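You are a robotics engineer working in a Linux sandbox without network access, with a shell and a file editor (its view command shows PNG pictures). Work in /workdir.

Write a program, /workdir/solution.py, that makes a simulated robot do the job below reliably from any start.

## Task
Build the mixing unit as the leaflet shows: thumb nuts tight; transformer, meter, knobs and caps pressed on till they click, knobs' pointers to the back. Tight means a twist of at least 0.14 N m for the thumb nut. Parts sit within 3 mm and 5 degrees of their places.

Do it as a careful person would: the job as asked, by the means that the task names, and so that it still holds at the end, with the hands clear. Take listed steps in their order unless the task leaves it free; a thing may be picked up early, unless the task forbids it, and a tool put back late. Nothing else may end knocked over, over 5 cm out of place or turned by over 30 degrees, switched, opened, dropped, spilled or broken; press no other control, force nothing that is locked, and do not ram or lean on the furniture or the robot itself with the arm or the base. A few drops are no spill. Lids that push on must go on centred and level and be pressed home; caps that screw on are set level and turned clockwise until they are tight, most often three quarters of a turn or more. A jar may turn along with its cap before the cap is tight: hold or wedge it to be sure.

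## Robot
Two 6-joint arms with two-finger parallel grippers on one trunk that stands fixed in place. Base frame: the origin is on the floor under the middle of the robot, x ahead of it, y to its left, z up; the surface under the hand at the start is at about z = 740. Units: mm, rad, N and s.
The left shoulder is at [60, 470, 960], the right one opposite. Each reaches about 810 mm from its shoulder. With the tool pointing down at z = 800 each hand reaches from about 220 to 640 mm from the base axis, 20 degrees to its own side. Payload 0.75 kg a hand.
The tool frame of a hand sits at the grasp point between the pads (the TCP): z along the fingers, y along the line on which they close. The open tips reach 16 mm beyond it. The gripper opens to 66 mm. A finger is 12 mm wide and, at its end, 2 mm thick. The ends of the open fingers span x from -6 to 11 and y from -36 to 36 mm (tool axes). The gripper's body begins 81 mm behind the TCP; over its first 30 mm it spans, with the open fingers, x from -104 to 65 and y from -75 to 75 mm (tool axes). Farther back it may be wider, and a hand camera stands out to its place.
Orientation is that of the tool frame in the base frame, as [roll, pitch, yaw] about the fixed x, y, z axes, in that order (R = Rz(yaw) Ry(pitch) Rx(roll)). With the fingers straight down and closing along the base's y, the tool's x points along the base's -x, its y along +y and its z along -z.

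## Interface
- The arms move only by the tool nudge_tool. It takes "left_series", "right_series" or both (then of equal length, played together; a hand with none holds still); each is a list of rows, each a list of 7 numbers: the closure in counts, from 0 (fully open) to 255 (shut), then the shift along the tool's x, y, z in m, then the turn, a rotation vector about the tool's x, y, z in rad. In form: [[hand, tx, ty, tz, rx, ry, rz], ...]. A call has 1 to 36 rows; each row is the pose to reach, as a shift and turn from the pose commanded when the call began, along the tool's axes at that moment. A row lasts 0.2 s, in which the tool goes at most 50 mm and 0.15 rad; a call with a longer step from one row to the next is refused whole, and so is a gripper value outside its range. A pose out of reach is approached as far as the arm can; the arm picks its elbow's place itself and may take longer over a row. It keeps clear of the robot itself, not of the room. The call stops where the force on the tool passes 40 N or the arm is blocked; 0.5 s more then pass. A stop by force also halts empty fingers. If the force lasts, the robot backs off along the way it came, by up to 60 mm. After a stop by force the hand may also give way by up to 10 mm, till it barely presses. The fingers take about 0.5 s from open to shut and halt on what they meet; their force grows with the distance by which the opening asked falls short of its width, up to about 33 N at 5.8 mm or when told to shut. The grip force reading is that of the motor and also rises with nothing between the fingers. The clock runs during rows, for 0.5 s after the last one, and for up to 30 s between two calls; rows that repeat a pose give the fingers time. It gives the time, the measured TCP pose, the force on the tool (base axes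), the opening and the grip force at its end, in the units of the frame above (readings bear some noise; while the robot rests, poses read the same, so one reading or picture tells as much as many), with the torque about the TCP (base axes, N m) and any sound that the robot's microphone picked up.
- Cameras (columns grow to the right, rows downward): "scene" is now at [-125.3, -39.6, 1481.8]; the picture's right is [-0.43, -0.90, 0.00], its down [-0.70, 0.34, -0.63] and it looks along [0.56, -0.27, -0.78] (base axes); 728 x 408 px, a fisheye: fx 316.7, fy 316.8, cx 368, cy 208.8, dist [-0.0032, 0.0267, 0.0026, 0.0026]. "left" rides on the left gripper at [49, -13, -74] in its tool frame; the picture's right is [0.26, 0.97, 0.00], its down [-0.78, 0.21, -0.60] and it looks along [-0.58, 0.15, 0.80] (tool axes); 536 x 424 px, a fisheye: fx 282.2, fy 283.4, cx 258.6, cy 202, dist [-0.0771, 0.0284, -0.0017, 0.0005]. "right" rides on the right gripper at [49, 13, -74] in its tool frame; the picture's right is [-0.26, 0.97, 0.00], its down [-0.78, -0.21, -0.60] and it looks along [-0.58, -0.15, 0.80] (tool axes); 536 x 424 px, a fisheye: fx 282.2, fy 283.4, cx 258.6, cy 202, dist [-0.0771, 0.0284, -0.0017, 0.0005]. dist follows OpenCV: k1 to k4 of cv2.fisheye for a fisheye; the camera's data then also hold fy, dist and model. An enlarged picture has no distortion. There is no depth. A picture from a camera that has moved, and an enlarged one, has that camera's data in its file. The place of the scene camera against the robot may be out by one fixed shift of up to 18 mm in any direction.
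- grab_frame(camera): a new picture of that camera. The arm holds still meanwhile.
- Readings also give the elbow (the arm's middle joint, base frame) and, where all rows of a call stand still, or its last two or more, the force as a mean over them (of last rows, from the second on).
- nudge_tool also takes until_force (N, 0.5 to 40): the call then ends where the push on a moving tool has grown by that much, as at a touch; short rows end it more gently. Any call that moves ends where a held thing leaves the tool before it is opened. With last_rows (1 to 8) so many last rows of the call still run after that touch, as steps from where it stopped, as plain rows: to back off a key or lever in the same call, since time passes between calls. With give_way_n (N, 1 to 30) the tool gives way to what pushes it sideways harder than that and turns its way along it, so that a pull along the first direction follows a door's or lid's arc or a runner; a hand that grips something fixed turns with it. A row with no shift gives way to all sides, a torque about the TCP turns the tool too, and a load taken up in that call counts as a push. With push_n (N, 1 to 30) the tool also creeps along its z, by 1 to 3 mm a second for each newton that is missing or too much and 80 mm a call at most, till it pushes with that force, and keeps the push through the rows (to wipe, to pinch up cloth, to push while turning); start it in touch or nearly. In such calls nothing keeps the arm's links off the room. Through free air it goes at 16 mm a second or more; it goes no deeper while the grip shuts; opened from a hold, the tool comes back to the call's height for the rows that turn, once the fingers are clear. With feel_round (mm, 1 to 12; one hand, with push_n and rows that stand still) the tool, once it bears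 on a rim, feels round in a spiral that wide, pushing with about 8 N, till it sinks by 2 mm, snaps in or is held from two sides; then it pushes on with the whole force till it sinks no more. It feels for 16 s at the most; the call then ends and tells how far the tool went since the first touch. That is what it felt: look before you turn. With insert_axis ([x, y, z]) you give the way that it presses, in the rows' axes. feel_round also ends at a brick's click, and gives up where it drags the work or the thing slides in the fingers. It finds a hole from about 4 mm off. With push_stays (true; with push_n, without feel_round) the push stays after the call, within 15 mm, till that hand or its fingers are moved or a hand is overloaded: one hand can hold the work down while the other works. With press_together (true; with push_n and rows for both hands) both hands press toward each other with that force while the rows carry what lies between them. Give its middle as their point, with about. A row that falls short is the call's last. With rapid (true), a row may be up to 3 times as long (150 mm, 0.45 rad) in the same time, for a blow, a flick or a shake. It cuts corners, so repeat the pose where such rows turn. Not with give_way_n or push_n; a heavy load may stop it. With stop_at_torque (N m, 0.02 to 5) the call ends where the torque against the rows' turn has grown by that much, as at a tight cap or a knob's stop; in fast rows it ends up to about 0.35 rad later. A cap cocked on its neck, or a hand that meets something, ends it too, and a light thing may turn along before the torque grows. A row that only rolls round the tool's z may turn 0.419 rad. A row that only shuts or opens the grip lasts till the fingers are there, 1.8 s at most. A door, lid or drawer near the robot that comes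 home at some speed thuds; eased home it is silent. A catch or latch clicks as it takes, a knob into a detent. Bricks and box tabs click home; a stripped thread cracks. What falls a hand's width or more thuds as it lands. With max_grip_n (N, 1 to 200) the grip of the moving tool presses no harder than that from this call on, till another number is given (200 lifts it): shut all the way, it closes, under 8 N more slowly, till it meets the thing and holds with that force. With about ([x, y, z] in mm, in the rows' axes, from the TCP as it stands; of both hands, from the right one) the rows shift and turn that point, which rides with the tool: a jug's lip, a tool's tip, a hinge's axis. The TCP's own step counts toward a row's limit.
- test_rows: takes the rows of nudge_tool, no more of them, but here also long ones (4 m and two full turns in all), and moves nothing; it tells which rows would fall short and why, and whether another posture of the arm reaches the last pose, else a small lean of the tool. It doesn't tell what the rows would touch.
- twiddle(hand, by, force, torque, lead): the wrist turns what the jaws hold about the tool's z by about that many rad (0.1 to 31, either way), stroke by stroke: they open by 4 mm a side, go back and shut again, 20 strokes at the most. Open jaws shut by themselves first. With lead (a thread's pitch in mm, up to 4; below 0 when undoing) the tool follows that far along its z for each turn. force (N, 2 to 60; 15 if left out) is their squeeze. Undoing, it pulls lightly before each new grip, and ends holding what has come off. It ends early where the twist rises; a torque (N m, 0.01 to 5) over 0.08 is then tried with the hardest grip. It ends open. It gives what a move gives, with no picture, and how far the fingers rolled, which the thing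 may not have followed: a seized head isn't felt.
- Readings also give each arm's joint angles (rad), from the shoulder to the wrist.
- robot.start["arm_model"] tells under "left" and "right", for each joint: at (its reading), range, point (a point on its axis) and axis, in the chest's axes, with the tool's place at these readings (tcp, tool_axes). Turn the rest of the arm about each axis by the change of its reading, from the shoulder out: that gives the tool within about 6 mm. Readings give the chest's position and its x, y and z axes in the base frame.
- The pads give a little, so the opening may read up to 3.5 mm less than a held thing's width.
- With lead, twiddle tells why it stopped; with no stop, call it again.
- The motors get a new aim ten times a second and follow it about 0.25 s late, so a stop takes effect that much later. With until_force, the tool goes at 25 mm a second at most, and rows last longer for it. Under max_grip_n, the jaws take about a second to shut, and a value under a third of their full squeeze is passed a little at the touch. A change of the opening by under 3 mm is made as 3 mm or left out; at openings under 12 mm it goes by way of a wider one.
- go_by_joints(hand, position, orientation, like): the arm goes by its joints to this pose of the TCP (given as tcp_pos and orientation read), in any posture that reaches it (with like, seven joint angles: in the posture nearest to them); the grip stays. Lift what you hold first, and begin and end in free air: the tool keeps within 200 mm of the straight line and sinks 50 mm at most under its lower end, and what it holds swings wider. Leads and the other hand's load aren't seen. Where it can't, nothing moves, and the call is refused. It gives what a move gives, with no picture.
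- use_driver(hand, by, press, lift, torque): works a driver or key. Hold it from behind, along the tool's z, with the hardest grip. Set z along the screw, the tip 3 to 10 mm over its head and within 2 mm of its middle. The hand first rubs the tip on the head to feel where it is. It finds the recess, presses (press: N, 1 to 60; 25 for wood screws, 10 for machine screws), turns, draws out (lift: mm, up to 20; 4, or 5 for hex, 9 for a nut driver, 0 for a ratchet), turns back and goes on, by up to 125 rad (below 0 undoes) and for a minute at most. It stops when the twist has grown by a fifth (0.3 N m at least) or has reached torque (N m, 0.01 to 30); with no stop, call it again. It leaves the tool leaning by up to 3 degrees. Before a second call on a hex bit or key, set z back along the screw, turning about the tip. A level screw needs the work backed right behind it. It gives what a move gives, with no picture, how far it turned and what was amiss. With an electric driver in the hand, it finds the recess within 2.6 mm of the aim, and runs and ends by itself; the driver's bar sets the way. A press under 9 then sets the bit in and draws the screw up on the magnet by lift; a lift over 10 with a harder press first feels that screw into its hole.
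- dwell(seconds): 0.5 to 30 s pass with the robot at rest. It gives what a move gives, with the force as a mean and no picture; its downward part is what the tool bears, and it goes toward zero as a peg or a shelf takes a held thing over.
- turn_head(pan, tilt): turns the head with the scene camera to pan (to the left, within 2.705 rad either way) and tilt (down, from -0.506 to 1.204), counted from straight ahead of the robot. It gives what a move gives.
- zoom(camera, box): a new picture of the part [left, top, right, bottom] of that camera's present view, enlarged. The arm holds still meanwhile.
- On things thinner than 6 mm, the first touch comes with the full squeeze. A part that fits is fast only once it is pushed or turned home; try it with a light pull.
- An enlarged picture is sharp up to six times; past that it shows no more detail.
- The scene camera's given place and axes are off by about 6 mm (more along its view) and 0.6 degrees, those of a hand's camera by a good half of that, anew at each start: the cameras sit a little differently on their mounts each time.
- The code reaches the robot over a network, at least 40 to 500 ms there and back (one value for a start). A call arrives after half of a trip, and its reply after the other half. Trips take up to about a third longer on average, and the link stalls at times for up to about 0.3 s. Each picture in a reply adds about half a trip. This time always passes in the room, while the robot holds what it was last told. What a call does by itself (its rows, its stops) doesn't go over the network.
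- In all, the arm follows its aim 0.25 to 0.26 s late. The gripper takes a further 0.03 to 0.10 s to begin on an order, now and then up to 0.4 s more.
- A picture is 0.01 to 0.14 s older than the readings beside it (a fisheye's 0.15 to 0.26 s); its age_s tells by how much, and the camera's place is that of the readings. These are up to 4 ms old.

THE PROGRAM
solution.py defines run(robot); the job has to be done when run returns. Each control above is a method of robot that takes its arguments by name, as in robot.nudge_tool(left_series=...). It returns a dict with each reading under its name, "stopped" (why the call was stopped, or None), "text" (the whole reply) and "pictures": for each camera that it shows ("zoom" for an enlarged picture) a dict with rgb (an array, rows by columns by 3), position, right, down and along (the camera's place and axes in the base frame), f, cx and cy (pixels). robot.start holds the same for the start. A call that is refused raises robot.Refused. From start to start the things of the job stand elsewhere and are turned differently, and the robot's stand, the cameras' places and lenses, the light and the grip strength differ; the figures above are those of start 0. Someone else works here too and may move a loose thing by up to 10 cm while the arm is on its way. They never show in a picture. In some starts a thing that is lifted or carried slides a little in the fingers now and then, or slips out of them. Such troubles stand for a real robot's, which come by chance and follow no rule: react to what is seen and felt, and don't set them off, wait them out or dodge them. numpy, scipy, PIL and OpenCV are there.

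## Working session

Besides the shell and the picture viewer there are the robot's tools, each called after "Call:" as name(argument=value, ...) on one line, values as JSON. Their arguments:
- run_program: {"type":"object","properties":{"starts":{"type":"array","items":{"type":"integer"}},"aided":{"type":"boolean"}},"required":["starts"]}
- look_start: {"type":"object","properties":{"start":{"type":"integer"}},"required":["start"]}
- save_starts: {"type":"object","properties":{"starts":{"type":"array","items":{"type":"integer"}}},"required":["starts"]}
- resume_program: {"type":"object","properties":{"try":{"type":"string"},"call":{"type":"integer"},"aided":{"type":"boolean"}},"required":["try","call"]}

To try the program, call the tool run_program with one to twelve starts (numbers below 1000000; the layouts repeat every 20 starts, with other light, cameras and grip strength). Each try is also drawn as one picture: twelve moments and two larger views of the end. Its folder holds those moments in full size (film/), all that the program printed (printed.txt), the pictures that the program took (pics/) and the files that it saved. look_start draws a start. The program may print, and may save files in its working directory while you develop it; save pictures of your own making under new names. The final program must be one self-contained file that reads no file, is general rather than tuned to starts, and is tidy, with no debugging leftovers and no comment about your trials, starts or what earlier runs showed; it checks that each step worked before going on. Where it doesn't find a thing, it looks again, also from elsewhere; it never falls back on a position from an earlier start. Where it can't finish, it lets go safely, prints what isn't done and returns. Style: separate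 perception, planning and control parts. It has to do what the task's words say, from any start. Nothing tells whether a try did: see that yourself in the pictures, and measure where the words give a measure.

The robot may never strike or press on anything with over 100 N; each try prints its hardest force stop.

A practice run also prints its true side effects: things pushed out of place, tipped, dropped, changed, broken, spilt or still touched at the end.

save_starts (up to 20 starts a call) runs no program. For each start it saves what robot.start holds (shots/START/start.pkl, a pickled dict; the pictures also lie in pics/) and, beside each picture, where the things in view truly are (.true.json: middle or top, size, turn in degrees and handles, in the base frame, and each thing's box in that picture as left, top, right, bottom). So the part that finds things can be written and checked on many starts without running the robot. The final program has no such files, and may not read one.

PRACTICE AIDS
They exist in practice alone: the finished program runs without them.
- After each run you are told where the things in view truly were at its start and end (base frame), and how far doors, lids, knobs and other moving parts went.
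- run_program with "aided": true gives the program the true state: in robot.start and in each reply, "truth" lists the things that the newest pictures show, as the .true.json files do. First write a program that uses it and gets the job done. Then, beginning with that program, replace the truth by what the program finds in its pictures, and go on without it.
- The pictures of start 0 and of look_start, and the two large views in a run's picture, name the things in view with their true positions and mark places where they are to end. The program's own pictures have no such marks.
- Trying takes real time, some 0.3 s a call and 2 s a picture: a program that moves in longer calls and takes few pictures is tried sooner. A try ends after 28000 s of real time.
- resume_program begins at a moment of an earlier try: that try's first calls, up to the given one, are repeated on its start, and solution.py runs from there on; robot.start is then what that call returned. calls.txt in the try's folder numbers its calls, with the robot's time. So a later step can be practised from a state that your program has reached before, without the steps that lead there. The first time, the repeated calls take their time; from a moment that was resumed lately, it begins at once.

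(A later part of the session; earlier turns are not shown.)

```bash
cd /workdir && cat src/d_vision.py src/f_kinematics.py src/g_cameras.py
```

```text
# =====================================================================================
# Perception: pictures, and fitting the edges of a known shape to them
# =====================================================================================


FISHEYE_FIELD = 1.0
DIRECTIONS = 12
CHANCE = 0.4


class Picture:
    """One picture, with its lens and the pose of its camera in the frame of the work in hand."""

    def __init__(self, data, camera):
        self.rgb = np.asarray(data["rgb"])
        self.size = np.array(self.rgb.shape[1::-1])
        self.f = np.array([data["f"], data.get("fy", data["f"])], float)
        self.centre = np.array([data["cx"], data["cy"]], float)
        self.dist = np.asarray(data["dist"], float) if data.get("model") == "fisheye" else None
        self.camera = camera
        self.blockers = []
        self.tone = cv2.GaussianBlur(self.rgb.astype(np.float32), (0, 0), 0.9)
        self.even = np.sqrt(self.tone + 10) * 20
        slope = np.linalg.norm(self.even[::4, 2::4] - self.even[::4, :-2:4], axis=2) / 2
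        self.grain = max(0.8, float(np.median(slope)))

    @cached_property
    def crests(self):
        """For each direction of an edge, how near each pixel is to the crest of one, 0 to 1."""
        offsets = np.dstack(np.meshgrid(*[np.arange(-4.0, 5)] * 2))
        strengths, tops = [], []
        for normal in np.arange(DIRECTIONS) * np.pi / DIRECTIONS:
            across, along = np.moveaxis(offsets @ rz(normal)[:2, :2], 2, 0)
            kernel = across * np.exp(-across ** 2 / 1.0 - along ** 2 / 10)
            slope = cv2.filter2D(self.even, -1, kernel / (kernel * across).sum())
            strengths.append(np.sqrt(cv2.transform(slope * slope, np.ones((1, 3)))))
            tops.append(cv2.dilate(strengths[-1], np.uint8((np.abs(along) < 0.6) & (np.abs(across) < 1.6))))
        strengths = np.array(strengths)
        crest = (strengths > 0.92 * np.array(tops)) & (strengths > 0.85 * strengths.max(0))
        sureness = crest * np.sqrt(np.clip((strengths / self.grain - 1.5) / 10, 0, 1))
        return np.array([cv2.GaussianBlur(cv2.dilate(layer, np.ones((3, 3))), (0, 0), 1.2) for layer in sureness])

    def _bend(self, theta):
        t2 = theta * theta
        k = self.dist
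        return 1 + t2 * (k[0] + t2 * (k[1] + t2 * (k[2] + t2 * k[3])))

    def project(self, points):
        P = (np.asarray(points, float) - self.camera[:3, 3]) @ self.camera[:3, :3]
        if self.dist is None:
            return self.centre + self.f * P[..., :2] / np.maximum(P[..., 2:], 1e-3)
        r = np.linalg.norm(P[..., :2], axis=-1, keepdims=True) + 1e-9
        theta = np.minimum(np.arctan2(r, P[..., 2:]), 1.6)
        return self.centre + self.f * P[..., :2] / r * theta * self._bend(theta)

    def rays(self, pixels):
        a = (np.asarray(pixels, float) - self.centre) / self.f
        if self.dist is None:
            d = unit(np.concatenate([a, np.ones_like(a[..., :1])], -1))
        else:
            bent = np.linalg.norm(a, axis=-1, keepdims=True) + 1e-9
            theta = bent
            for _ in range(10):
                theta = bent / self._bend(theta)
            d = np.concatenate([a / bent * np.sin(theta), np.cos(theta)], -1)
        return d @ self.camera[:3, :3].T

    def on_level(self, pixels, z):
        d = self.rays(pixels)
        return self.camera[:3, 3] + d * (z - self.camera[2, 3]) / d[..., 2:]

    def inside(self, pixels, margin=3):
        ok = ((pixels > margin) & (pixels < self.size - 1 - margin)).all(-1)
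        if self.dist is not None:
            ok &= np.linalg.norm((pixels - self.centre) / self.f, axis=-1) < FISHEYE_FIELD
        return ok

    def sample(self, pixels, image=None):
        image = self.tone if image is None else image
        flat = np.asarray(pixels, np.float32).reshape(-1, 2)
        width = 1024
        padded = np.zeros((-(-len(flat) // width) * width, 2), np.float32)
        padded[:len(flat)] = flat
        if not len(flat):
            return np.zeros((*np.shape(pixels)[:-1], 3), np.float32)
        out = cv2.remap(image, padded.reshape(-1, width, 2), None, cv2.INTER_LINEAR,
                        borderMode=cv2.BORDER_REPLICATE)
        return out.reshape(-1, 3)[:len(flat)].reshape(*np.shape(pixels)[:-1], 3).astype(np.float32)

    def in_frame(self, T):
        """The same picture for work in the frame of a thing that is at T."""
        other = copy.copy(self)
        other.camera = inv(T) @ self.camera
        other.blockers = [(shape, inv(T) @ at, margin) for shape, at, margin in self.blockers]
        return other

    def sees(self, points):
        """Which points are in the frame and not behind one of the picture's blockers."""
        ok = self.inside(self.project(points))
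        for shape, T, margin in self.blockers:
            back = inv(T)
            ok[ok] = ~shape.hides(apply(back, points[ok]), apply(back, self.camera[:3, 3]), margin)
        return ok


class Cutout(Picture):
    """The surroundings of a point in a picture, redrawn without distortion at so many pixels a mm."""

    def __init__(self, source, point, width, scale):
        eye, axes = source.camera[:3, 3], source.camera[:3, :3]
        scale = min(scale, 1.6 * source.f[0] / norm(point - eye))
        n, f = int(width * scale), scale * norm(point - eye)
        camera = pose(turn_onto(axes[:, 2], point - eye) @ axes, eye)
        steps = (np.arange(2 * n) / 2 - 0.25 - n / 2) / f
        pixels = source.project(apply(camera, np.dstack([*np.meshgrid(steps, steps), np.ones((2 * n, 2 * n))])))
        fine = cv2.remap(source.rgb, pixels.astype(np.float32), None, cv2.INTER_LINEAR, borderMode=cv2.BORDER_REPLICATE)
        super().__init__(dict(rgb=cv2.resize(fine, (n, n), interpolation=cv2.INTER_AREA), f=f, cx=n / 2, cy=n / 2), camera)
        self.source, self.scale = source, scale

    def sees(self, points):
        return self.inside(self.project(points)) & self.source.sees(points)


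class Outline:
    """The edge points of a shape that one picture should show when the shape is at a pose."""

    def __init__(self, shape, T, picture, most=700):
        eye = apply(inv(T), picture.camera[:3, 3])
        points = shape.edge_points(eye)
        facing = shape.rows[:, 6:9]
        ok = ~facing.any(1) | ((unit(eye - points) * facing).sum(1) > 0.1)
        ok[ok] = picture.sees(apply(T, points[ok]))
        index = np.flatnonzero(ok)
        if len(index) > 2 * most:
            index = index[np.linspace(0, len(index) - 1, 2 * most).astype(int)]
        self.index = index[~shape.hides(points[index], eye)]
        self.points = points[self.index]
        self.weights = shape.rows[self.index, 10]
        self.picture = picture
        self.pixels = picture.project(apply(T, self.points))
        ahead = picture.project(apply(T, self.points + 0.1 * shape.rows[self.index, 3:6]))
        self.along = unit(ahead - self.pixels)
        self.lengths = shape.step * np.linalg.norm(np.cross(unit(self.points - eye), shape.rows[self.index, 3:6]), axis=1)
        self.normals = self.along[:, ::-1] * (1, -1)

    def find_edges(self, reach, keep=3):
        """Looks across the outline for edges: their offsets in pixels and how sure each is, 0 to 1."""
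        s = np.arange(-reach - 3, reach + 4, dtype=float)
        across = self.pixels[:, None] + s[:, None] * self.normals[:, None]
        profile = sum(self.picture.sample(across + k * self.along[:, None]) for k in (-2, 0, 2)) / 3
        slopes = (profile[:, 2:] - profile[:, :-2]) / 2
        slope = np.linalg.norm(slopes, axis=2) + 1e-6
        left, mid, right = slope[:, 1:-3], slope[:, 2:-2], slope[:, 3:-1]
        sharpness = np.clip(3.2 - 4 * np.minimum(slope[:, :-4], slope[:, 4:]) / mid, 0.15, 1)
        strength = np.linalg.norm(slopes[:, 2:-2] * 10 / np.sqrt(profile[:, 3:-3] + 10), axis=2)
        strength *= (mid > left) & (mid >= right) & (strength > 0.25 * strength.max(1, keepdims=True))
        offset = s[3:-3] + np.clip((left - right) / (2 * (left - 2 * mid + right) - 1e-6), -0.5, 0.5)
        best = np.argsort(-strength, 1)[:, :keep]
        self.offsets = np.take_along_axis(offset, best, 1)
        self.sureness = np.take_along_axis(sharpness * np.clip((strength / self.picture.grain - 1.5) / 3, 0, 1), best, 1)

    def misfit(self, T, scale):
        """Distance from each point to the edge that suits it best, and its robust weight."""
        moved = ((self.picture.project(apply(T, self.points)) - self.pixels) * self.normals).sum(1)
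        errors = self.offsets - moved[:, None]
        merit = self.sureness * np.maximum(0, 1 - (errors / scale) ** 2) ** 2
        pick = (np.arange(len(moved)), merit.argmax(1))
        return errors[pick], merit[pick]

    def jacobian(self, T, pivot):
        P = apply(T, self.points)
        here = self.picture.project(P)
        G = np.stack([((self.picture.project(P + 0.01 * e) - here) * self.normals).sum(1) * 100
                      for e in np.eye(3)], 1)
        return np.c_[G, np.cross(P - pivot, G)]

    def shift_scores(self, shifts):
        """How well the outline lies on edges of its own direction when slid about in the picture."""
        layer = np.round(np.arctan2(*self.normals.T[::-1]) / np.pi * DIRECTIONS).astype(int) % DIRECTIONS
        x, y = (np.clip(np.round(self.pixels[:, i] + shifts[:, i, None]).astype(int), 0, self.picture.size[i] - 1)
                for i in (0, 1))
        return (self.picture.crests[layer, y, x] - CHANCE) @ (self.weights * self.lengths)


class Fit:
    """A fitted pose, the share of its outline that lies on edges, and its standard errors."""

    def __init__(self, T, score, count, covariance):
        self.T, self.score, self.count, self.covariance = T, score, count, covariance
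        self.sigma = np.sqrt(np.diag(covariance))


def fit_edges(shape, T, pictures, sigma, reaches=(12, 7, 4, 3), pivot=None, prior=None, most=700):
    """Moves the shape till its edges lie on those of the pictures.

    sigma holds the standard errors of the prior pose: three shifts, then three turns about the pivot.
    """
    prior = T if prior is None else prior
    pivot = prior[:3, 3] if pivot is None else pivot
    anchor = apply(inv(prior), pivot)
    stiffness = np.diag(1 / np.asarray(sigma, float) ** 2)
    H = stiffness
    for reach in reaches:
        outlines = [o for o in (Outline(shape, T, p, most) for p in pictures) if len(o.index)]
        if not outlines:
            return Fit(T, 0.0, 0, np.linalg.inv(stiffness))
        for o in outlines:
            o.find_edges(reach)
        for scale in np.maximum(np.array([1.3, 1.0, 0.8, 0.6]) * reach, 1.6):
            pivot = apply(T, anchor)
            H = stiffness.copy()
            b = -stiffness @ np.r_[pivot - apply(prior, anchor), rotvec(T @ inv(prior))]
            for o in outlines:
                errors, merit = o.misfit(T, scale)
                J = o.jacobian(T, pivot)
                w = merit * o.weights / (0.6 * scale) ** 2
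                H += J.T @ (J * w[:, None])
                b += J.T @ (w * errors)
            step = np.linalg.solve(H, b)
            T = shifted(turned(T, rot(step[3:]), pivot), step[:3])
    merit = np.concatenate([o.misfit(T, 3.0)[1] for o in outlines])
    weights = np.concatenate([o.weights for o in outlines])
    return Fit(T, float(merit @ weights / weights.sum()), len(merit), np.linalg.inv(H))


def slide_to_edges(shape, T, picture, reach, keep=3, most=150):
    """Poses near T, turned about the camera, at which the outline lies best on edges."""
    outline = Outline(shape, T, picture, most)
    if len(outline.index) < 10:
        return [T]
    stride = max(1.5, reach / 22)
    steps = np.arange(-reach, reach + 0.1, stride)
    shifts = np.stack(np.meshgrid(steps, steps), -1).reshape(-1, 2)
    scores = cv2.GaussianBlur(outline.shift_scores(shifts).reshape(len(steps), -1), (0, 0), 0.8)
    peaks = np.flatnonzero(scores == cv2.dilate(scores, np.ones((5, 5))))
    middle = outline.pixels.mean(0)
    return [turned(T, turn_onto(picture.rays(middle), picture.rays(middle + shifts[i])), picture.camera[:3, 3])
            for i in peaks[np.argsort(-scores.ravel()[peaks])][:keep]]


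def locate(shape, T, pictures, sigma, reach=10, rolls=(0.0,), pivot=None):
    """The best fit of a shape that lies within about reach pixels of T in the first picture."""
    first = pictures[0]
    view = unit(T[:3, 3] - first.camera[:3, 3])
    fits = [fit_edges(shape, start, [first], sigma, (7, 4, 3), pivot, T, most=300) for roll in rolls
            for start in slide_to_edges(shape, turned(T, rot(view * roll), T[:3, 3]), first, reach, keep=2)]
    return fit_edges(shape, max(fits, key=lambda f: f.score).T, pictures, sigma, (6, 4, 3), pivot, T)


def distinct(poses, keep, shift, turn):
    """The first poses that differ from each other by more than this shift or this turn."""
    kept = []
    for T in poses:
        if len(kept) < keep and all((np.array(gap(T, other)) > (shift, turn)).any() for other in kept):
            kept.append(T)
    return kept


def rectangles_in(picture, level, size, around, span, keep=4, cell=3.0):
    """Level poses at which a rectangle of this size has edges along all of its sides."""
    n = int(span / cell)
    steps = np.arange(-n, n + 1) * cell
    plan = np.dstack([*np.meshgrid(steps + around[0], steps + around[1]), np.full((len(steps),) * 2, level)])
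    pixels = picture.project(plan)
    view = np.sqrt(picture.sample(pixels) + 10).astype(np.float32)
    valid = picture.inside(pixels)[..., None]
    gx, gy = (cv2.Sobel(view, cv2.CV_32F, i, 1 - i) * valid for i in (1, 0))
    tensor = np.dstack([(gx * gx).sum(2), 2 * (gx * gy).sum(2), (gy * gy).sum(2)])
    a, b = (int(round(side / cell / 2)) for side in size)
    found = []
    for yaw in np.arange(-np.pi / 2, np.pi / 2, min(2.0 / max(a, b), 3 * DEG)):
        c, s = np.cos(yaw), np.sin(yaw)
        spin = cv2.getRotationMatrix2D((n, n), yaw / DEG, 1)
        t = cv2.warpAffine(tensor, spin, tensor.shape[:2])
        excess = t @ np.float32([c * c - s * s, 2 * c * s, s * s - c * c])
        ends, sides = (np.minimum(np.sqrt(np.maximum(sign * excess, 0)), 4.0) for sign in (1, -1))
        ends, sides = cv2.blur(ends, (3, 2 * b)), cv2.blur(sides, (2 * a, 3))
        score = np.sqrt(np.maximum([np.roll(ends, a, 1), np.roll(ends, -a, 1),
                                    np.roll(sides, b, 0), np.roll(sides, -b, 0)], 0)).sum(0)
        for _ in range(keep):
            _, best, _, (column, row) = cv2.minMaxLoc(score)
            found.append((best, pose(rz(yaw), rz(yaw) @ (steps[column], steps[row], 0) + (*around[:2], level))))
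            cv2.circle(score, (column, row), 4, 0.0, -1)
    return distinct([T for _, T in sorted(found, key=lambda item: -item[0])], keep, 15, 0.2)


# =====================================================================================
# The arm's geometry, and the calibration that tells where a hand truly is
# =====================================================================================

UPPER_ARM, FOREARM, HAND, ELBOW_OFFSET = 305.9, 300.0, 199.8, 0.1965
JOINT_RANGE = np.array([[-3.054, 3.054], [-1.815, 1.222], [0.035, 3.107],
                        [-3.054, 3.054], [-1.833, 2.199], [-3.054, 3.054]])
DOWN = np.diag([-1.0, 1.0, -1.0])


def tool_axes(yaw, lean=0.0, towards=0.0):
    """Fingers down and turned by yaw, then leaned so that the tips point towards a heading."""
    return rz(towards) @ ry(-lean) @ rz(yaw - towards) @ DOWN


class Linkage:
    """The joints of one arm, as its readings have them."""

    def __init__(self, name):
        self.sense = 1 if name == "right" else -1
        self.shoulder = np.array([60.0, -470.0 * self.sense, 960.0])

    def frames(self, q):
        """A point on each joint's axis, the axes, and the pose of the tool."""
        s = self.sense
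        waist = rz(s * q[0])
        elbow = self.shoulder + waist @ ry(q[1] + ELBOW_OFFSET)[:, 2] * UPPER_ARM
        forearm = waist @ ry(q[1] + q[2])
        wrist = elbow + forearm[:, 2] * FOREARM
        hand = forearm @ rz(s * q[3]) @ ry(q[4])
        origins = np.array([self.shoulder, self.shoulder, elbow, wrist, wrist, wrist])
        axes = np.array([s * EZ, waist[:, 1], waist[:, 1], s * forearm[:, 2], hand[:, 1], s * hand[:, 2]])
        return origins, axes, pose(hand @ rz(s * q[5]), wrist + hand[:, 2] * HAND)

    def forward(self, q):
        return self.frames(q)[2]

    def wrist_offset(self, T):
        return T[:3, 3] - T[:3, 2] * HAND - self.shoulder

    def inverse(self, T):
        """The joint angles for a pose; one out of reach gets the stretched arm."""
        w = self.wrist_offset(T)
        d = norm(w)
        bend = np.arccos(np.clip((d * d - UPPER_ARM ** 2 - FOREARM ** 2) / (2 * UPPER_ARM * FOREARM), -1, 1))
        rise = np.arccos(w[2] / d) - np.arctan2(FOREARM * np.sin(bend), UPPER_ARM + FOREARM * np.cos(bend))
        W = (rz(heading(w)) @ ry(rise + bend)).T @ T[:3, :3]
        s = self.sense
        return np.array([s * heading(w), rise - ELBOW_OFFSET, bend + ELBOW_OFFSET, s * heading(W[:, 2]),
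                         np.arccos(np.clip(W[2, 2], -1, 1)), s * np.arctan2(W[2, 1], -W[2, 0])])

    def weight_levers(self, q):
        """About the torque, in N m, that the arm's own weight puts on each joint."""
        origins, axes, T = self.frames(q)
        masses = [(0.8, origins[1:3].mean(0), 2), (0.9, origins[2:4].mean(0), 3), (0.9, apply(T, (-15, 0, -110)), 6)]
        return sum(-9.81e-3 * mass * twists(origins, axes, centre)[2] * (np.arange(6) < joints)
                   for mass, centre, joints in masses)


class Calibration:
    """The errors between an arm's readings and the truth: of its foot, its joints, its sag and its hand."""

    SPREAD = np.r_[[8, 8, 5], [0.01] * 3, [0.01, 0.015, 0.015, 0.03, 0.04, 0.04],
                   [1e-6, 0.001, 0.002, 0.01, 0.01, 1e-6], [3, 3, 2], [0.03] * 3]

    def __init__(self, linkage):
        self.linkage = linkage
        self.errors = np.zeros(len(self.SPREAD))

    def true_pose(self, q, errors=None):
        foot, offsets, sag, hand = (self.errors if errors is None else errors).reshape(4, 6)
        T = self.linkage.forward(q + offsets + sag * self.linkage.weight_levers(q)) @ pose(rot(hand[3:]), hand[:3])
        return shifted(turned(T, rot(foot[3:]), self.linkage.shoulder), foot[:3])

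    def joints_for(self, T):
        read = T
        for _ in range(3):
            q = self.linkage.inverse(read)
            read = self.linkage.forward(q) @ inv(self.true_pose(q)) @ T
        return self.linkage.inverse(read)

    def learn(self, sightings, camera_in_tool):
        """Fits the errors to pairs of joint angles and true camera poses; gives each pair's misfit in mm."""
        def misfits(errors):
            return np.array([difference(self.true_pose(q, errors) @ camera_in_tool, camera)
                             for q, camera in sightings]) * (1, 1, 1, 250, 250, 250)

        for scale in (np.inf, 10, 4, 2):
            r = misfits(self.errors)
            J = np.stack([(misfits(self.errors + d) - r).ravel() * 1e3 for d in np.diag(self.SPREAD) * 1e-3], 1)
            w = np.repeat(4 / (1 + (r ** 2).sum(1) / scale ** 2), 6)
            self.errors -= self.SPREAD * np.linalg.solve(J.T @ (J * w[:, None]) + np.eye(J.shape[1]),
                                                         J.T @ (w * r.ravel()) + self.errors / self.SPREAD)
        return np.linalg.norm(misfits(self.errors), axis=1)


# =====================================================================================
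# Perception: the cameras, and where they truly are
# =====================================================================================


def given_pose(data):
    u, _, v = np.linalg.svd(np.c_[data["right"], data["down"], data["along"]])
    return pose(u @ v, data["position"])


class Camera:
    """The scene camera. Its correction turns the pose that the robot gives for it into the true one."""

    def __init__(self, robot, name):
        self.robot, self.name = robot, name
        self.correction = np.eye(4)
        self.blockers = []

    def _picture(self, data):
        picture = Picture(data, self.correction @ given_pose(data))
        picture.blockers = list(self.blockers)
        return picture

    def _grab(self):
        return self.robot.grab_frame(camera=self.name)["pictures"][self.name]

    def wide(self):
        return self._picture(self._grab())

    def enlarged(self, wide, point, width):
        """The surroundings of a point in the newest wide picture, about width mm across."""
        half = max(width / 2 / norm(point - wide.camera[:3, 3]) * wide.f[0], 30)
        centre = np.clip(wide.project(point), 20, wide.size - 20)
        box = np.r_[np.maximum(centre - half, 0), np.minimum(centre + half, wide.size - 1)]
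        return self._picture(self.robot.zoom(camera=self.name, box=box.astype(int).tolist())["pictures"]["zoom"])

    def correct(self, change, pictures):
        self.correction = change @ self.correction
        for picture in pictures:
            picture.camera = change @ picture.camera


class HandCamera(Camera):
    """The camera on a hand. It finds its own place on the hand from the fingers in its picture."""

    def __init__(self, robot, arm):
        super().__init__(robot, arm.name)
        self.arm = arm
        self.given_mount = inv(arm.read) @ given_pose(robot.start["pictures"][arm.name])
        self.mount = self.given_mount

    def _grab(self):
        for _ in range(3):
            data = super()._grab()
            read = given_pose(data) @ inv(self.given_mount)
            moved = gap(read, self.arm.read)[0]
            self.arm.read = read
            if moved < 0.8:
                break
        tool = self.arm.tool
        self.correction = tool @ self.mount @ inv(given_pose(data))
        self.blockers = [(hand_shape(self.arm.opening), tool, 1.0)]
        return data

    def finger_view(self):
        """Pictures of the fingers in the frame of the tool, with the opening."""
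        wide = self.wide()
        tool = self.arm.tool
        pictures = [wide, self.enlarged(wide, apply(tool, (0, 0, 0)), 40 + self.arm.opening)]
        for picture in pictures:
            picture.camera, picture.blockers = inv(tool) @ picture.camera, []
        return fingers_shape(self.arm.opening), pictures

    def find_mount(self, views):
        """Sets the mount from views of the fingers; gives how well they fit."""
        eye = self.mount[:3, 3]
        sigma = [4, 4, 4, 0.01, 0.01, 0.01]
        shape, pictures = views[0]
        along = unit(-eye)
        T = max((fit_edges(shape, start, pictures[:1], sigma, (9, 6, 4, 3), eye, np.eye(4))
                 for depth in (-7, -2.5, 2.5, 7)
                 for start in slide_to_edges(shape, pose(p=along * depth), pictures[0], 30)),
                key=lambda f: f.score).T
        fits = [fit_edges(shape, T, pictures, sigma, (8, 5, 3), eye, np.eye(4)) for shape, pictures in views]
        weights = [np.linalg.inv(f.covariance) for f in fits]
        mean = np.linalg.solve(sum(weights), sum(w @ difference(f.T @ pose(p=eye), pose(p=eye))
                                                 for w, f in zip(weights, fits)))
        self.mount = inv(shifted(turned(np.eye(4), rot(mean[3:]), eye), mean[:3])) @ self.mount
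        return min(f.score for f in fits)
```

```bash
cd /workdir && cat src/h_control.py src/i_survey.py
```

```text
# =====================================================================================
# Control: moving one soft arm to true poses
# =====================================================================================

STIFFNESS = np.array([90.0, 330.0, 300.0, 25.0, 130.0, 10.0])
SCATTER = np.array([0.9, 1.5, 3.0, 1.5, 2.5, 1.7]) * 1e-3
NO_LOAD = (np.zeros(3), np.zeros(3))
ROW_SHIFT, ROW_TURN, MOST_ROWS = 48.0, 0.14, 36


class Arm:
    """One arm with its hand. Its joints stop short of their aims, so each move allows for that lag."""

    def __init__(self, robot, name):
        self.robot, self.name = robot, name
        self.linkage = Linkage(name)
        self.calibration = Calibration(self.linkage)
        self.reply = robot.start
        self.read = self.aim = self._read_pose()
        self.closure = 0
        self.trim = np.zeros((2, 6))
        self.load = NO_LOAD
        self.clicks = 0

    def reading(self, key):
        return self.reply[f"{self.name}_{key}"]

    def _read_pose(self):
        return pose(Rotation.from_euler("xyz", self.reading("orientation")).as_matrix(), self.reading("tcp_pos"))

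    def _take(self, reply, aim):
        """Notes a reply; gives whether the call ran freely to its end."""
        self.reply = reply
        self.read = self._read_pose()
        self.aim = self.read if reply["stopped"] or aim is None else aim
        self.clicks += any(sound in reply["text"].lower() for sound in ("click", "snap"))
        return not reply["stopped"] and "leant on" not in reply["text"]

    @property
    def joints(self):
        return self.linkage.inverse(self.read)

    @property
    def tool(self):
        return self.calibration.true_pose(self.joints)

    @property
    def shoulder(self):
        return self.linkage.shoulder + self.calibration.errors[:3]

    @property
    def opening(self):
        return self.reading("opening")

    def jacobian(self, q, point):
        origins, axes, read = self.linkage.frames(q)
        return twists(origins, axes, apply(read, point))

    def give(self, q, point, force):
        """How far each joint yields to a force in N on a point of the tool."""
        return force @ self.jacobian(q, point)[:3] / 1000 / STIFFNESS

    def lag(self, q, way):
        """Where each joint comes to rest against its aim when it moves this way (1, -1, or 0 for not at all)."""
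        reach = norm(self.linkage.wrist_offset(self.linkage.forward(q))[:2])
        sag = np.array([0, 4.5 + 0.0335 * reach, 5, 0, 1, 0]) * 1e-3 + self.give(q, *self.load)
        friction = np.array([2.3, 4.5 + 0.018 * reach, 6, 2.8, 4, 2.5]) * 1e-3
        return sag - way * friction + ((1 + way) * self.trim[0] + (1 - way) * self.trim[1]) / 2

    def send(self, aims, **options):
        """Runs rows to these commanded poses, with more rows where a step is too long."""
        path = [self.aim]
        for T in aims:
            shift, turn = gap(T, path[-1])
            n = int(max(shift / ROW_SHIFT, turn / ROW_TURN) / (3 if options.get("rapid") else 1)) + 1
            path += [blend(path[-1], T, k / n) for k in range(1, n + 1)]
        for first in range(1, len(path), MOST_ROWS):
            chunk = path[first:first + MOST_ROWS]
            rows = [[int(self.closure), *(D[:3, 3] / 1000).tolist(), *rotvec(D).tolist()]
                    for D in inv(self.aim) @ np.array(chunk)]
            if not self._take(self.robot.nudge_tool(**{f"{self.name}_series": rows}, **options), chunk[-1]):
                return False
        return True

    def swing(self, q):
        """Goes through free air by the joints."""
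        way = np.tanh((q - self.joints) / 0.05)
        aim = self.linkage.forward(q - self.lag(q, way))
        return self._take(self.robot.go_by_joints(
            hand=self.name, position=aim[:3, 3].tolist(),
            orientation=Rotation.from_matrix(aim[:3, :3]).as_euler("xyz").tolist(),
            like=np.insert(q, 2, 0.0).tolist()), aim)

    def follow(self, path, free=True, **options):
        """Leads the joints along a path. At its end the aims go to the middle of the friction, where nothing creeps."""
        stops = np.array([self.joints, *path])
        ways = np.sign(np.diff(stops, axis=0)) * (np.ptp(stops, axis=0) > 3e-4)
        aims = [q - self.lag(q, way) for q, way in zip([*stops, stops[-1]], [ways[0], *ways, 0])]
        done = self.send([self.linkage.forward(q) for q in aims], **options)
        if done and free:
            miss = np.clip(self.joints - stops[-1], -0.01, 0.01)
            self.trim += 0.3 * miss * np.array([ways[-1] > 0, ways[-1] < 0])
        return done

    def glide(self, T, stride=12.0, **how):
        """Goes straight to a true pose, and slows down towards it."""
        start = self.tool
        shift, turn = gap(T, start)
        shares = 1 - np.linspace(1, 0, int(max(shift, 200 * turn) / stride) + 3)[1:] ** 2
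        return self.follow([self.calibration.joints_for(blend(start, T, share)) for share in shares], **how)

    def settle(self, T, point=PAD, lever=25.0, within=0.0, tries=5):
        """Sets a point of the tool right for a dip, with the few joints that do it best.

        A turn counts as much as it moves something lever mm from the point.
        """
        for _ in range(tries):
            q = self.joints
            J = self.jacobian(q, point)
            weights = np.diag([1, 1, 0.35, lever / 2, lever / 2, lever])
            weights[:2, 2] = -J[:2, 1] / J[2, 1]
            wanted = weights @ difference(T @ pose(p=point), self.tool @ pose(p=point))
            choices = []
            for used in grid(*[(0, 1)] * 6):
                A = weights @ J * used
                step = np.linalg.solve(A.T @ A + 100 * np.eye(6), A.T @ wanted)
                choices.append((norm(A @ step - wanted) ** 2 + norm(A * SCATTER) ** 2 + 100 * step @ step, step))
            step = min(choices, key=lambda choice: choice[0])[1]
            log('      settle', wanted, step * 1e3)
            if norm(wanted) < within or not step.any():
                break
            self.follow([q + 0.7 * step, q + step])

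    def dipped(self, q, depth):
        """The joints after the shoulder alone has lowered the tool; no other move is as true to its line."""
        return q - np.eye(6)[1] * depth / self.jacobian(q, PAD)[2, 1]

    def before_dip(self, T, depth):
        return self.calibration.true_pose(self.dipped(self.calibration.joints_for(T), -depth))

    def dip(self, depth):
        q = self.joints
        return self.follow([self.dipped(q, d) for d in np.linspace(0, depth, int(abs(depth) / 2.5) + 2)[1:]], free=False)

    def sink(self, depth):
        """Goes straight down from where it is, as far as it can."""
        return self.glide(shifted(self.tool, -depth * EZ), 4.0, free=False)

    def press(self, T, force):
        """Goes down to a true pose just below, bears on with about so many N, and eases off."""
        q = self.calibration.joints_for(T)
        give = self.give(q, PAD, -force * EZ)
        way = np.tanh((q - self.calibration.joints_for(shifted(T, EZ * 5))) / 0.002)
        aims = [q - self.lag(q, way) + share * give for share in (0, 0.25, 0.5, 0.75, 1, 1, 1, 0.5)]
        return self.send([self.linkage.forward(aim) for aim in [*aims, q - self.lag(q, 0)]])

    def spin(self, T, centre, angle, step=0.38, shift=np.zeros(3), **options):
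        """Turns the hand from a true pose, clockwise about the upright through a point, and shifts it on the way."""
        shares = np.linspace(0, 1, int(abs(angle) / step) + 2)[1:]
        path = [self.calibration.joints_for(shifted(turned(T, rz(-angle * s), centre), shift * s)) for s in shares]
        return self.follow(path, free=False, rapid=True, **options)

    def twist(self, angle):
        """Winds the wrist's aim on clockwise; gives the torque against that in N m."""
        self.send([self.aim @ pose(rz(angle))] * 4)
        return self.reading("torque")[2]

    def open_to(self, opening):
        self.closure = int(np.clip(round(255 * (1 - opening / FULL_OPENING)), 0, 255))
        return self.send([self.aim] * 3)

    def shut(self):
        self.open_to(0.0)
        return self.opening


# =====================================================================================
# Perception: the survey of the table from the head
# =====================================================================================

FLAT = [5, 5, 0.05, 1e-4, 1e-4, 0.03]


class Fixture:
    """The case, the board or the panel. Its outline is a rectangle of this size at the height of its rim."""

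    def __init__(self, name, shape, size, rim, weight):
        self.name, self.shape, self.size, self.rim, self.weight = name, shape, size, rim, weight
        self.corners = grid([-size[0] / 2, size[0] / 2], [-size[1] / 2, size[1] / 2], [0])
        self.T = None


def nearest_first(pictures, point):
    """The pictures that show a point, the one with it nearest to its middle first."""
    return sorted((p for p in pictures if p.inside(p.project(point), -80)),
                  key=lambda p: norm(p.project(point) - p.size / 2))


def find_mat(wide):
    fits = [locate(MAT, T, [wide], [12, 12, 12, 0.012, 0.012, 0.03], 4)
            for T in rectangles_in(wide, MAT_TOP, MAT_SIZE, (450, -250), 750, cell=5.0)]
    return max(fits, key=lambda f: f.score)


def find_fixture(fixture, wide, tiles, mat, sigma):
    """The best fit of the case, the board or the panel that lies anywhere on the mat."""
    shape, size, rim = fixture.shape, fixture.size, fixture.rim
    level = mat[2, 3]
    fits = []
    for T in rectangles_in(wide, level + rim, size, mat[:3, 3], 560, keep=5, cell=4.0):
        for half_turn in (0, np.pi):
            start = shifted(T, -rim * EZ) @ pose(rz(half_turn))
            views = nearest_first(tiles, start[:3, 3])
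            if views:
                fits.append(locate(shape, start, views, sigma, 12))
            if fits and fits[-1].score > 0.8:
                return fits[-1]
    return max(fits, key=lambda f: f.score, default=None)


def refind_fixture(fixture, wide, tiles, mat):
    """The fit of the case, the board or the panel where it was, or else wherever it is now."""
    def fit_at(T):
        return locate(fixture.shape, T, nearest_first(tiles, T[:3, 3]) or [wide], FLAT, 16)

    fits = [fit_at(fixture.T)]
    if fits[0].score < 0.75:
        fits += [fit_at(shifted(fixture.T, d)) for d in grid(*[np.arange(-100, 101, 20)] * 2, [0]) if norm(d) < 115]
        fits += filter(None, [find_fixture(fixture, wide, tiles, mat, FLAT)])
    return max(fits, key=lambda fit: fit.score)


def levelling(resting, eye):
    """The change of the world that puts these sizes and poses level on top of the mat."""
    points = np.vstack([apply(T, [(i * size[0] / 2, j * size[1] / 2, 0) for i in (1, -1) for j in (1, -1)])
                        for size, T in resting])
    middle = points.mean(0)
    normal = np.linalg.svd(points - middle)[2][2]
    change = turned(np.eye(4), turn_onto(normal * np.sign(normal[2]), EZ), eye)
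    return shifted(change, EZ * (MAT_TOP - apply(change, middle)[2]))


def laid_flat(T, level=MAT_TOP):
    return flat_pose(T[0, 3], T[1, 3], level, heading(T[:, 0]))
```

```bash
cd /workdir && cat src/j_parts.py src/k_planning.py
```

```text
# =====================================================================================
# Perception: finding the small parts, and telling what they are and how they lie
# =====================================================================================

HUES = {"red": (-70, 11), "orange": (11, 37), "yellow": (37, 80), "green": (80, 180), "blue": (180, 290)}


class Part:
    """A small part as last seen. Its margins tell how sure it is which end is its top, and where it points."""

    inspected = False

    def __init__(self, kind, colour, T, score=0.0, merit=0.0):
        self.kind, self.colour, self.T, self.score, self.merit = kind, colour, T, score, merit
        self.shape = kind.shape
        self.end_margin = self.spin_margin = 0.0

    @property
    def centre(self):
        return apply(self.T, self.kind.middle)

    @property
    def tilt(self):
        return angle_between(self.T[:3, 2], EZ)

    @property
    def name(self):
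        return f"{self.colour} {self.kind.name}" if self.kind in (KNOB, CAP) else self.kind.name


def beyond_mat(mat, points):
    """How far points lie outside the mat's edges, along its length and its width."""
    return np.abs(apply(inv(mat), points)[..., :2]) - np.array(MAT_SIZE) / 2


def ground_level(mat, points, margin=0.0):
    return np.where(beyond_mat(mat, points).max(-1) < margin, MAT_TOP, TABLE_TOP)


def settled(kind, T, eye, mat):
    """The pose, slid along the line of sight, at which a part rests on the mat or the table."""
    ray = unit(eye - apply(T, kind.middle))
    for _ in range(2):
        skin = apply(T, kind.skin)
        T = shifted(T, ray * (ground_level(mat, skin, -2.0) - skin[:, 2]).max() / ray[2])
    return T


def resting_turns(kind, mat, point):
    """The turns in which a part may rest at a point: level, or slanting from an edge of the mat nearby."""
    level = [rz(yaw) @ R for R in kind.resting_turns()
             for yaw in np.arange(0, np.pi, 12 * DEG)[:1 if kind.is_round and abs(R[2, 2]) > 0.5 else None]]
    turns = list(level)
    side = np.sign(apply(inv(mat), point))
    for axis, beyond in enumerate(beyond_mat(mat, point)):
        if -6 < beyond < 22:
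            edge = np.cross(EZ, side[axis] * mat[:3, axis])
            turns += [rot(edge * slant * DEG) @ R for slant in (18, 38) for R in level]
    return turns


def colour_at(picture, kind, T):
    """The name of the colour that a part shows on its upper side."""
    top = np.r_[apply(T, kind.middle)[:2], apply(T, kind.skin)[:, 2].max() - 1]
    spots = top + grid(*[np.linspace(-5, 5, 7)] * 2, [0])
    rgb = np.median(picture.sample(picture.project(spots)), 0)
    hue = cv2.cvtColor(rgb[None, None], cv2.COLOR_RGB2HSV)[0, 0, 0]
    name = next(name for name, (low, high) in HUES.items() if (hue - low) % 360 < high - low)
    richness = np.ptp(rgb) / (rgb.max() + 1)
    if richness < 0.28:
        return "black" if rgb.max() < 190 else "yellow"
    return "black" if richness < 0.52 and rgb.max() < 150 and name in ("red", "orange") else name


def mark_evidence(shape, poses, picture):
    """For each pose, how many of the shape's marks show, less those that should show and do not."""
    light, dark, facing = (np.array([shape.marks[:, i] @ T[:3, :3].T + T[:3, 3] * (i < 2) for T in poses])
                           for i in range(3))
    squareness = np.clip(5 * (unit(picture.camera[:3, 3] - light) * facing).sum(2) - 0.7, 0, 1)
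    squareness *= picture.sees(light.reshape(-1, 3)).reshape(squareness.shape)
    light, dark = (picture.sample(picture.project(spots)).min(2) for spots in (light, dark))
    contrast = (light - dark) / (light + dark + 20)
    return 3 * (squareness * (np.clip(contrast / 0.1 - 1, -1, 1) + 0.2 * contrast)).sum(1)


def evidence(shape, T, picture):
    """The length in mm of the shape's edges that a picture shows, less a share of those that it lacks."""
    outline = Outline(shape, T, picture)
    if not len(outline.index):
        return 0.0
    outline.find_edges(3)
    found = outline.misfit(T, 3.0)[1]
    worth = (1 - CHANCE) * found * np.maximum(outline.weights, 1) - CHANCE * (1 - found) * outline.weights
    return worth @ outline.lengths + mark_evidence(shape, [T], picture)[0]


def both_ends(kind, T, picture):
    """For either end as the top: the spin that suits the marks best, and by what margin."""
    ends = []
    for turns in kind.turns:
        merits = mark_evidence(kind.shape, T @ turns, picture)
        best = turns[merits.argmax()]
        others = turns[:, :3, 0] @ best[:3, 0] < 0.85
        ends.append((T @ best, merits.max() - merits[others].max(initial=-99)))
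    return ends


def rough_poses(kind, view, point, mat, reach):
    """The poses near a point at which the plain body of a part lies best on edges."""
    steps = np.linspace(-reach, reach, 23) * view.scale
    shifts = grid(steps, steps)
    found = []
    for R in resting_turns(kind, mat, point):
        T = settled(kind, pose(R, point - R @ kind.middle), view.camera[:3, 3], mat)
        outline = Outline(kind.plain, T, view)
        if len(outline.index) > 10:
            scores = outline.shift_scores(shifts)
            aside = turn_onto(view.rays(view.centre), view.rays(view.centre + shifts[scores.argmax()]))
            found.append((scores.max(), turned(T, aside, view.camera[:3, 3])))
    return [T for _, T in sorted(found, key=lambda item: -item[0])[:12] if colour_at(view, kind, T) in kind.colours]


def refined(kind, T, view, mat, shape):
    T = settled(kind, T, view.camera[:3, 3], mat)
    lean = 0.004 if abs(T[2, 2]) > 0.9995 else 0.1
    return fit_edges(shape, T, [view], [3, 3, 0.7, lean, lean, 0.2], (6, 4, 3), apply(T, kind.middle))


def as_part(kind, T, view, mat):
    """The part whose plain body lies at T, the right way round."""
    parts = []
    for start, spin_margin in both_ends(kind, T, view):
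        fit = refined(kind, start, view, mat, kind.shape)
        parts.append(Part(kind, colour_at(view, kind, fit.T), fit.T, fit.score, evidence(kind.shape, fit.T, view)))
        parts[-1].spin_margin = spin_margin
        parts[-1].merit -= 12 * (fit.T[2, 2] < -0.6)
    other, part = sorted(parts, key=lambda part: part.merit)
    part.end_margin = part.merit - other.merit
    return part


def recognise(picture, point, mat, expected=None):
    """The part that lies near a point, or None. In doubt it is of the expected kind."""
    view = Cutout(picture, point, 92, 3.0)
    bodies = []
    for kind in KINDS:
        for T in distinct(rough_poses(kind, view, point, mat, 0.5 * kind.size.max() - 1), 4, 4, 0.45):
            T = refined(kind, T, view, mat, kind.plain).T
            bodies.append((evidence(kind.plain, T, view) + 12 * (kind is expected), kind, T))
    bodies.sort(key=lambda body: -body[0])
    parts = [as_part(kind, T, view, mat) for kind in KINDS
             for T in distinct([T for merit, k, T in bodies if k is kind and merit > bodies[0][0] - 25], 2, 2, 0.2)]
    return max((part for part in parts if part.colour in part.kind.colours),
               key=lambda part: part.merit + 12 * (part.kind is expected), default=None)


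def nearest_turn(kind, T, like):
    """Of the poses in which a part looks as it does at T, the one that is turned most like another."""
    if not kind.period:
        return pose(turn_onto(like[:3, 2], T[:3, 2]) @ like[:3, :3], T[:3, 3])
    return min((T @ pose(rz(spin)) for spin in np.arange(0, 6.28, kind.period)), key=lambda P: gap(P, like)[1])


def track(kind, T, picture, sigma, reach):
    """The fit of a part that is within reach mm of a pose, with the same end up."""
    middle = apply(T, kind.middle)
    view = Cutout(picture, middle, 2 * reach + 1.6 * kind.size.max(), 4.5)
    rolls = (0.0,) if kind.is_round else (0.0, 0.2, -0.2)
    found = locate(kind.plain, T, [view], sigma, reach * view.scale, rolls, middle).T
    if kind.period == 2 * np.pi:
        turns = found @ kind.turns[0]
        merits = mark_evidence(kind.shape, turns, view)
        found = turns[merits.argmax()] if merits.max() > max(merits[0] + 3, 8) else found
    prior = pose(found[:3, :3], middle - found[:3, :3] @ kind.middle)
    return fit_edges(kind.shape, found, [view], sigma, (6, 4, 3), middle, prior)


def spots_in(picture, mat, cell=2.0):
    """Places on the table at which something stands out from both the row and the column that it lies in."""
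    xs, ys = np.arange(-270, 230, cell), np.arange(-540, 600, cell)
    plan = apply(mat, grid(xs, ys, [6])).reshape(len(ys), len(xs), 3)
    pixels = picture.project(plan)
    view = picture.sample(pixels, picture.even)
    oddness = np.minimum(*(np.linalg.norm(view - np.median([np.roll(view, 5 * k, axis) for k in range(-5, 6)], 0), axis=2)
                           for axis in (0, 1)))
    oddness = cv2.GaussianBlur(np.clip(oddness - 12, 0, 50) * picture.inside(pixels), (0, 0), 6 / cell)
    peaks = (oddness == cv2.dilate(oddness, np.ones((9, 9)))) & (oddness > 7)
    points = plan[peaks][np.argsort(-oddness[peaks])]
    local = apply(inv(mat), points)[:, :2]
    return points[((local > TABLE_AREA[0]) & (local < TABLE_AREA[1])).all(1) & picture.sees(points + EZ * 6)]
# =====================================================================================
# Planning: what an arm can reach without touching anything, and the way there
# =====================================================================================

WRIST_REACH = 596.0
JOINT_MARGIN = np.array([0.1, 0.04, 0.1, 0.1, 0.1, 0.15])


def finger_skin():
    """Rows of x, z and outward distance that cover a finger."""
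    rows = []
    for z in (TIP, 14, 10, 5, 0, -7, -15, -25, -35, -46, -58, -70):
        front = np.interp(z, (-81, -46, -30, TIP), (22, 28, 18.3, 9.1))
        back = np.interp(z, (-50, TIP), (-25, -1))
        thick = np.interp(z, (-30, TIP), (18.4, 1.6))
        rows += [(x, z, outward) for x in np.linspace(back, front, 3 if z > -10 else 5) for outward in (0, thick)]
    return np.array(rows)


FINGER_SKIN = finger_skin()
RAIL = grid([-26, 0, 26], np.linspace(-76, 76, 11), [-73, -103])
BRACKET = grid(np.linspace(-121, -40, 6), [-26, 0, 26], [-93, -116, -140])
CAMERA = grid([45, 65], [-27, 0, 27], [-68, -97])
HAND_SKIN = np.vstack([RAIL, BRACKET, CAMERA])


def finger_points(opening):
    return np.hstack([finger_point(side, opening, *FINGER_SKIN.T) for side in (1, -1)]).T


def distance_to(obstacles, points, near=60.0):
    """The least distance from the points to the obstacles, up to near."""
    least = near
    for shape, T in obstacles:
        local = (points - T[:3, 3]) @ T[:3, :3]
        close = local[((local > shape.bounds[0] - least) & (local < shape.bounds[1] + least)).all(1)]
        if len(close):
            least = min(least, shape.distance(close).min())
    return least


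def arm_room(arm, T, obstacles, near=30.0):
    """The room left round the body of the hand and the forearm when the tool is at T."""
    elbow, wrist = arm.linkage.frames(arm.linkage.inverse(T))[0][2:4]
    links = np.vstack([np.linspace(elbow, wrist, 13), np.linspace(wrist, apply(T, (0, 0, -125)), 4)])
    return min(distance_to(obstacles, apply(T, HAND_SKIN), near), distance_to(obstacles, links, near + 38) - 38)


def arm_blockers(arm):
    """Rough shapes for what an arm hides from the head."""
    joints, _, T = arm.linkage.frames(arm.joints)
    chain = [joints[0] - EZ * 150, joints[0], joints[2], joints[3], apply(T, (0, 0, -90))]
    blockers = [(hand_shape(arm.opening), arm.tool, 10.0)]
    for a, b in zip(chain, chain[1:]):
        link = Shape(1e3)
        link.cylinder(0, 0, -40, norm(b - a) + 40, 105)
        blockers.append((link, pose(turn_onto(EZ, b - a), a), 0.0))
    return blockers


def finger_room(T, opening, obstacles, near=30.0):
    return distance_to(obstacles, apply(T, finger_points(opening)), near)


def joint_room(arm, T):
    """How far, in rad, a pose is from the ends of the joints' ranges; negative where it is out of reach."""
    T = shifted(T, arm.linkage.shoulder - arm.shoulder)
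    spare = WRIST_REACH - norm(arm.linkage.wrist_offset(T))
    if spare < 0:
        return spare
    q = arm.linkage.inverse(T)
    return min((q - JOINT_RANGE[:, 0] - JOINT_MARGIN).min(), (JOINT_RANGE[:, 1] - q - JOINT_MARGIN).min(),
               q[4] - 0.3, 1.7 - abs(q[3]))


def is_free(arm, T, opening, obstacles, room):
    return (joint_room(arm, T) > 0 and arm_room(arm, T, obstacles, room) >= room
            and finger_room(T, opening, obstacles, room) >= room)


def free_turn(arm, T, centre, sense, obstacles):
    """How far the hand can turn about the upright through a point; sense is 1 for clockwise and -1 for the other way."""
    def is_blocked(P):
        return abs(arm.linkage.inverse(P)[5]) > 2.8 or arm_room(arm, P, obstacles, 12) < 12

    angles = sense * np.arange(0, 5.8, 0.1)
    return next((a for a, b in zip(angles, angles[1:]) if is_blocked(turned(T, rz(-b), centre))), angles[-1])


def bearing(arm, point):
    return heading(point - arm.linkage.shoulder)


def view_pose(mount, point, distance, R, through=(14, 0, 16)):
    """The tool's pose at which its camera sees a point from this far, in line with a point of the tool."""
    eye = mount[:3, 3]
    return pose(R, point - R @ (eye + unit(through - eye) * distance))


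def drawn_in(arm, towards, radius, height):
    return pose(tool_axes(towards), (arm.linkage.shoulder + rz(towards) @ (radius, 0, 0)) * (1, 1, 0) + EZ * height)


def way_room(arm, start, goal, obstacles, load):
    """The least room for the arm, and for the fingers with their load, along the joints' straight way."""
    a, b = arm.linkage.inverse(start), arm.linkage.inverse(goal)
    shift, turn = gap(start, goal)
    carried = np.vstack([finger_points(arm.opening), *load])
    return np.min([(arm_room(arm, T, obstacles, 40), distance_to(obstacles, apply(T, carried), 30))
                   for T in map(arm.linkage.forward, np.linspace(a, b, int(max(shift / 20, turn / 0.15)) + 3))], 0)


def roomier(arm, T, obstacles):
    """The pose itself where the arm has room to swing; else one close by that leaves it more."""
    if arm_room(arm, T, obstacles) >= 28:
        return T
    poses = [shifted(T, rz(towards) @ (36, 0, 15)) for towards in np.arange(8) * np.pi / 4]
    return max((P for P in poses if joint_room(arm, P) > 0), key=lambda P: arm_room(arm, P, obstacles, 60), default=T)


def route(arm, goal, obstacles, load=()):
    """Poses that lead from where the arm is to the goal, as clear of the obstacles as its ends are."""
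    start = arm.tool
    needed = np.minimum(*(way_room(arm, T, T, obstacles, load) for T in (start, goal))) * (0.85, 0.7)
    raised = [shifted(T, EZ * max(890 - T[2, 3], 0)) for T in (start, goal)]
    raised = [T if joint_room(arm, T) > 0 else end for T, end in zip(raised, (start, goal))]
    near = [drawn_in(arm, bearing(arm, T[:3, 3]), 270, 960) for T in (start, goal)]
    middle = drawn_in(arm, arm.linkage.sense * 50 * DEG, 400, 950)
    choices = [[], raised[1:], raised[:1], raised, [middle], [raised[0], middle, raised[1]], near[:1], near[1:], near,
               [raised[0], *near, raised[1]]]
    best = (-np.inf, None)
    for stops in choices:
        poses = [start, *stops, goal]
        room = np.min([way_room(arm, a, b, obstacles, load) for a, b in zip(poses, poses[1:])], 0)
        if (room > np.minimum(needed, 4) - 1e-6).all():
            best = max(best, ((room - needed).min(), poses[1:]), key=lambda item: item[0])
        if best[0] >= 0:
            break
    return best[1]


def calibration_views(arm, mount, targets, obstacles, count):
    """Pairs of a target and a pose that sees it, in postures as unlike each other as can be."""
    random = np.random.default_rng(0)
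    views = []
    for _ in range(500):
        target = targets[random.integers(len(targets))]
        point = target.T[:3, 3] + EZ * 15
        ahead = bearing(arm, point)
        R = tool_axes(ahead + random.uniform(-2.6, 2.6), random.uniform(0, 40 * DEG), random.uniform(-np.pi, np.pi))
        T = view_pose(mount, point, random.uniform(200, 330), R)
        steep = unit(apply(T, mount[:3, 3]) - point)[2] > 0.62
        if steep and is_free(arm, T, FULL_OPENING, obstacles, 45):
            views.append((target, T))
    joints = np.array([arm.linkage.inverse(T) for _, T in views]) * (2, 2, 1.5, 1, 1, 0.4)
    chosen = [int(np.linalg.norm(joints - joints.mean(0), axis=1).argmin())]
    while len(chosen) < min(count, len(views)):
        chosen.append(int(np.linalg.norm(joints[:, None] - joints[chosen], axis=2).min(1).argmax()))
    return [views[i] for i in chosen]
```

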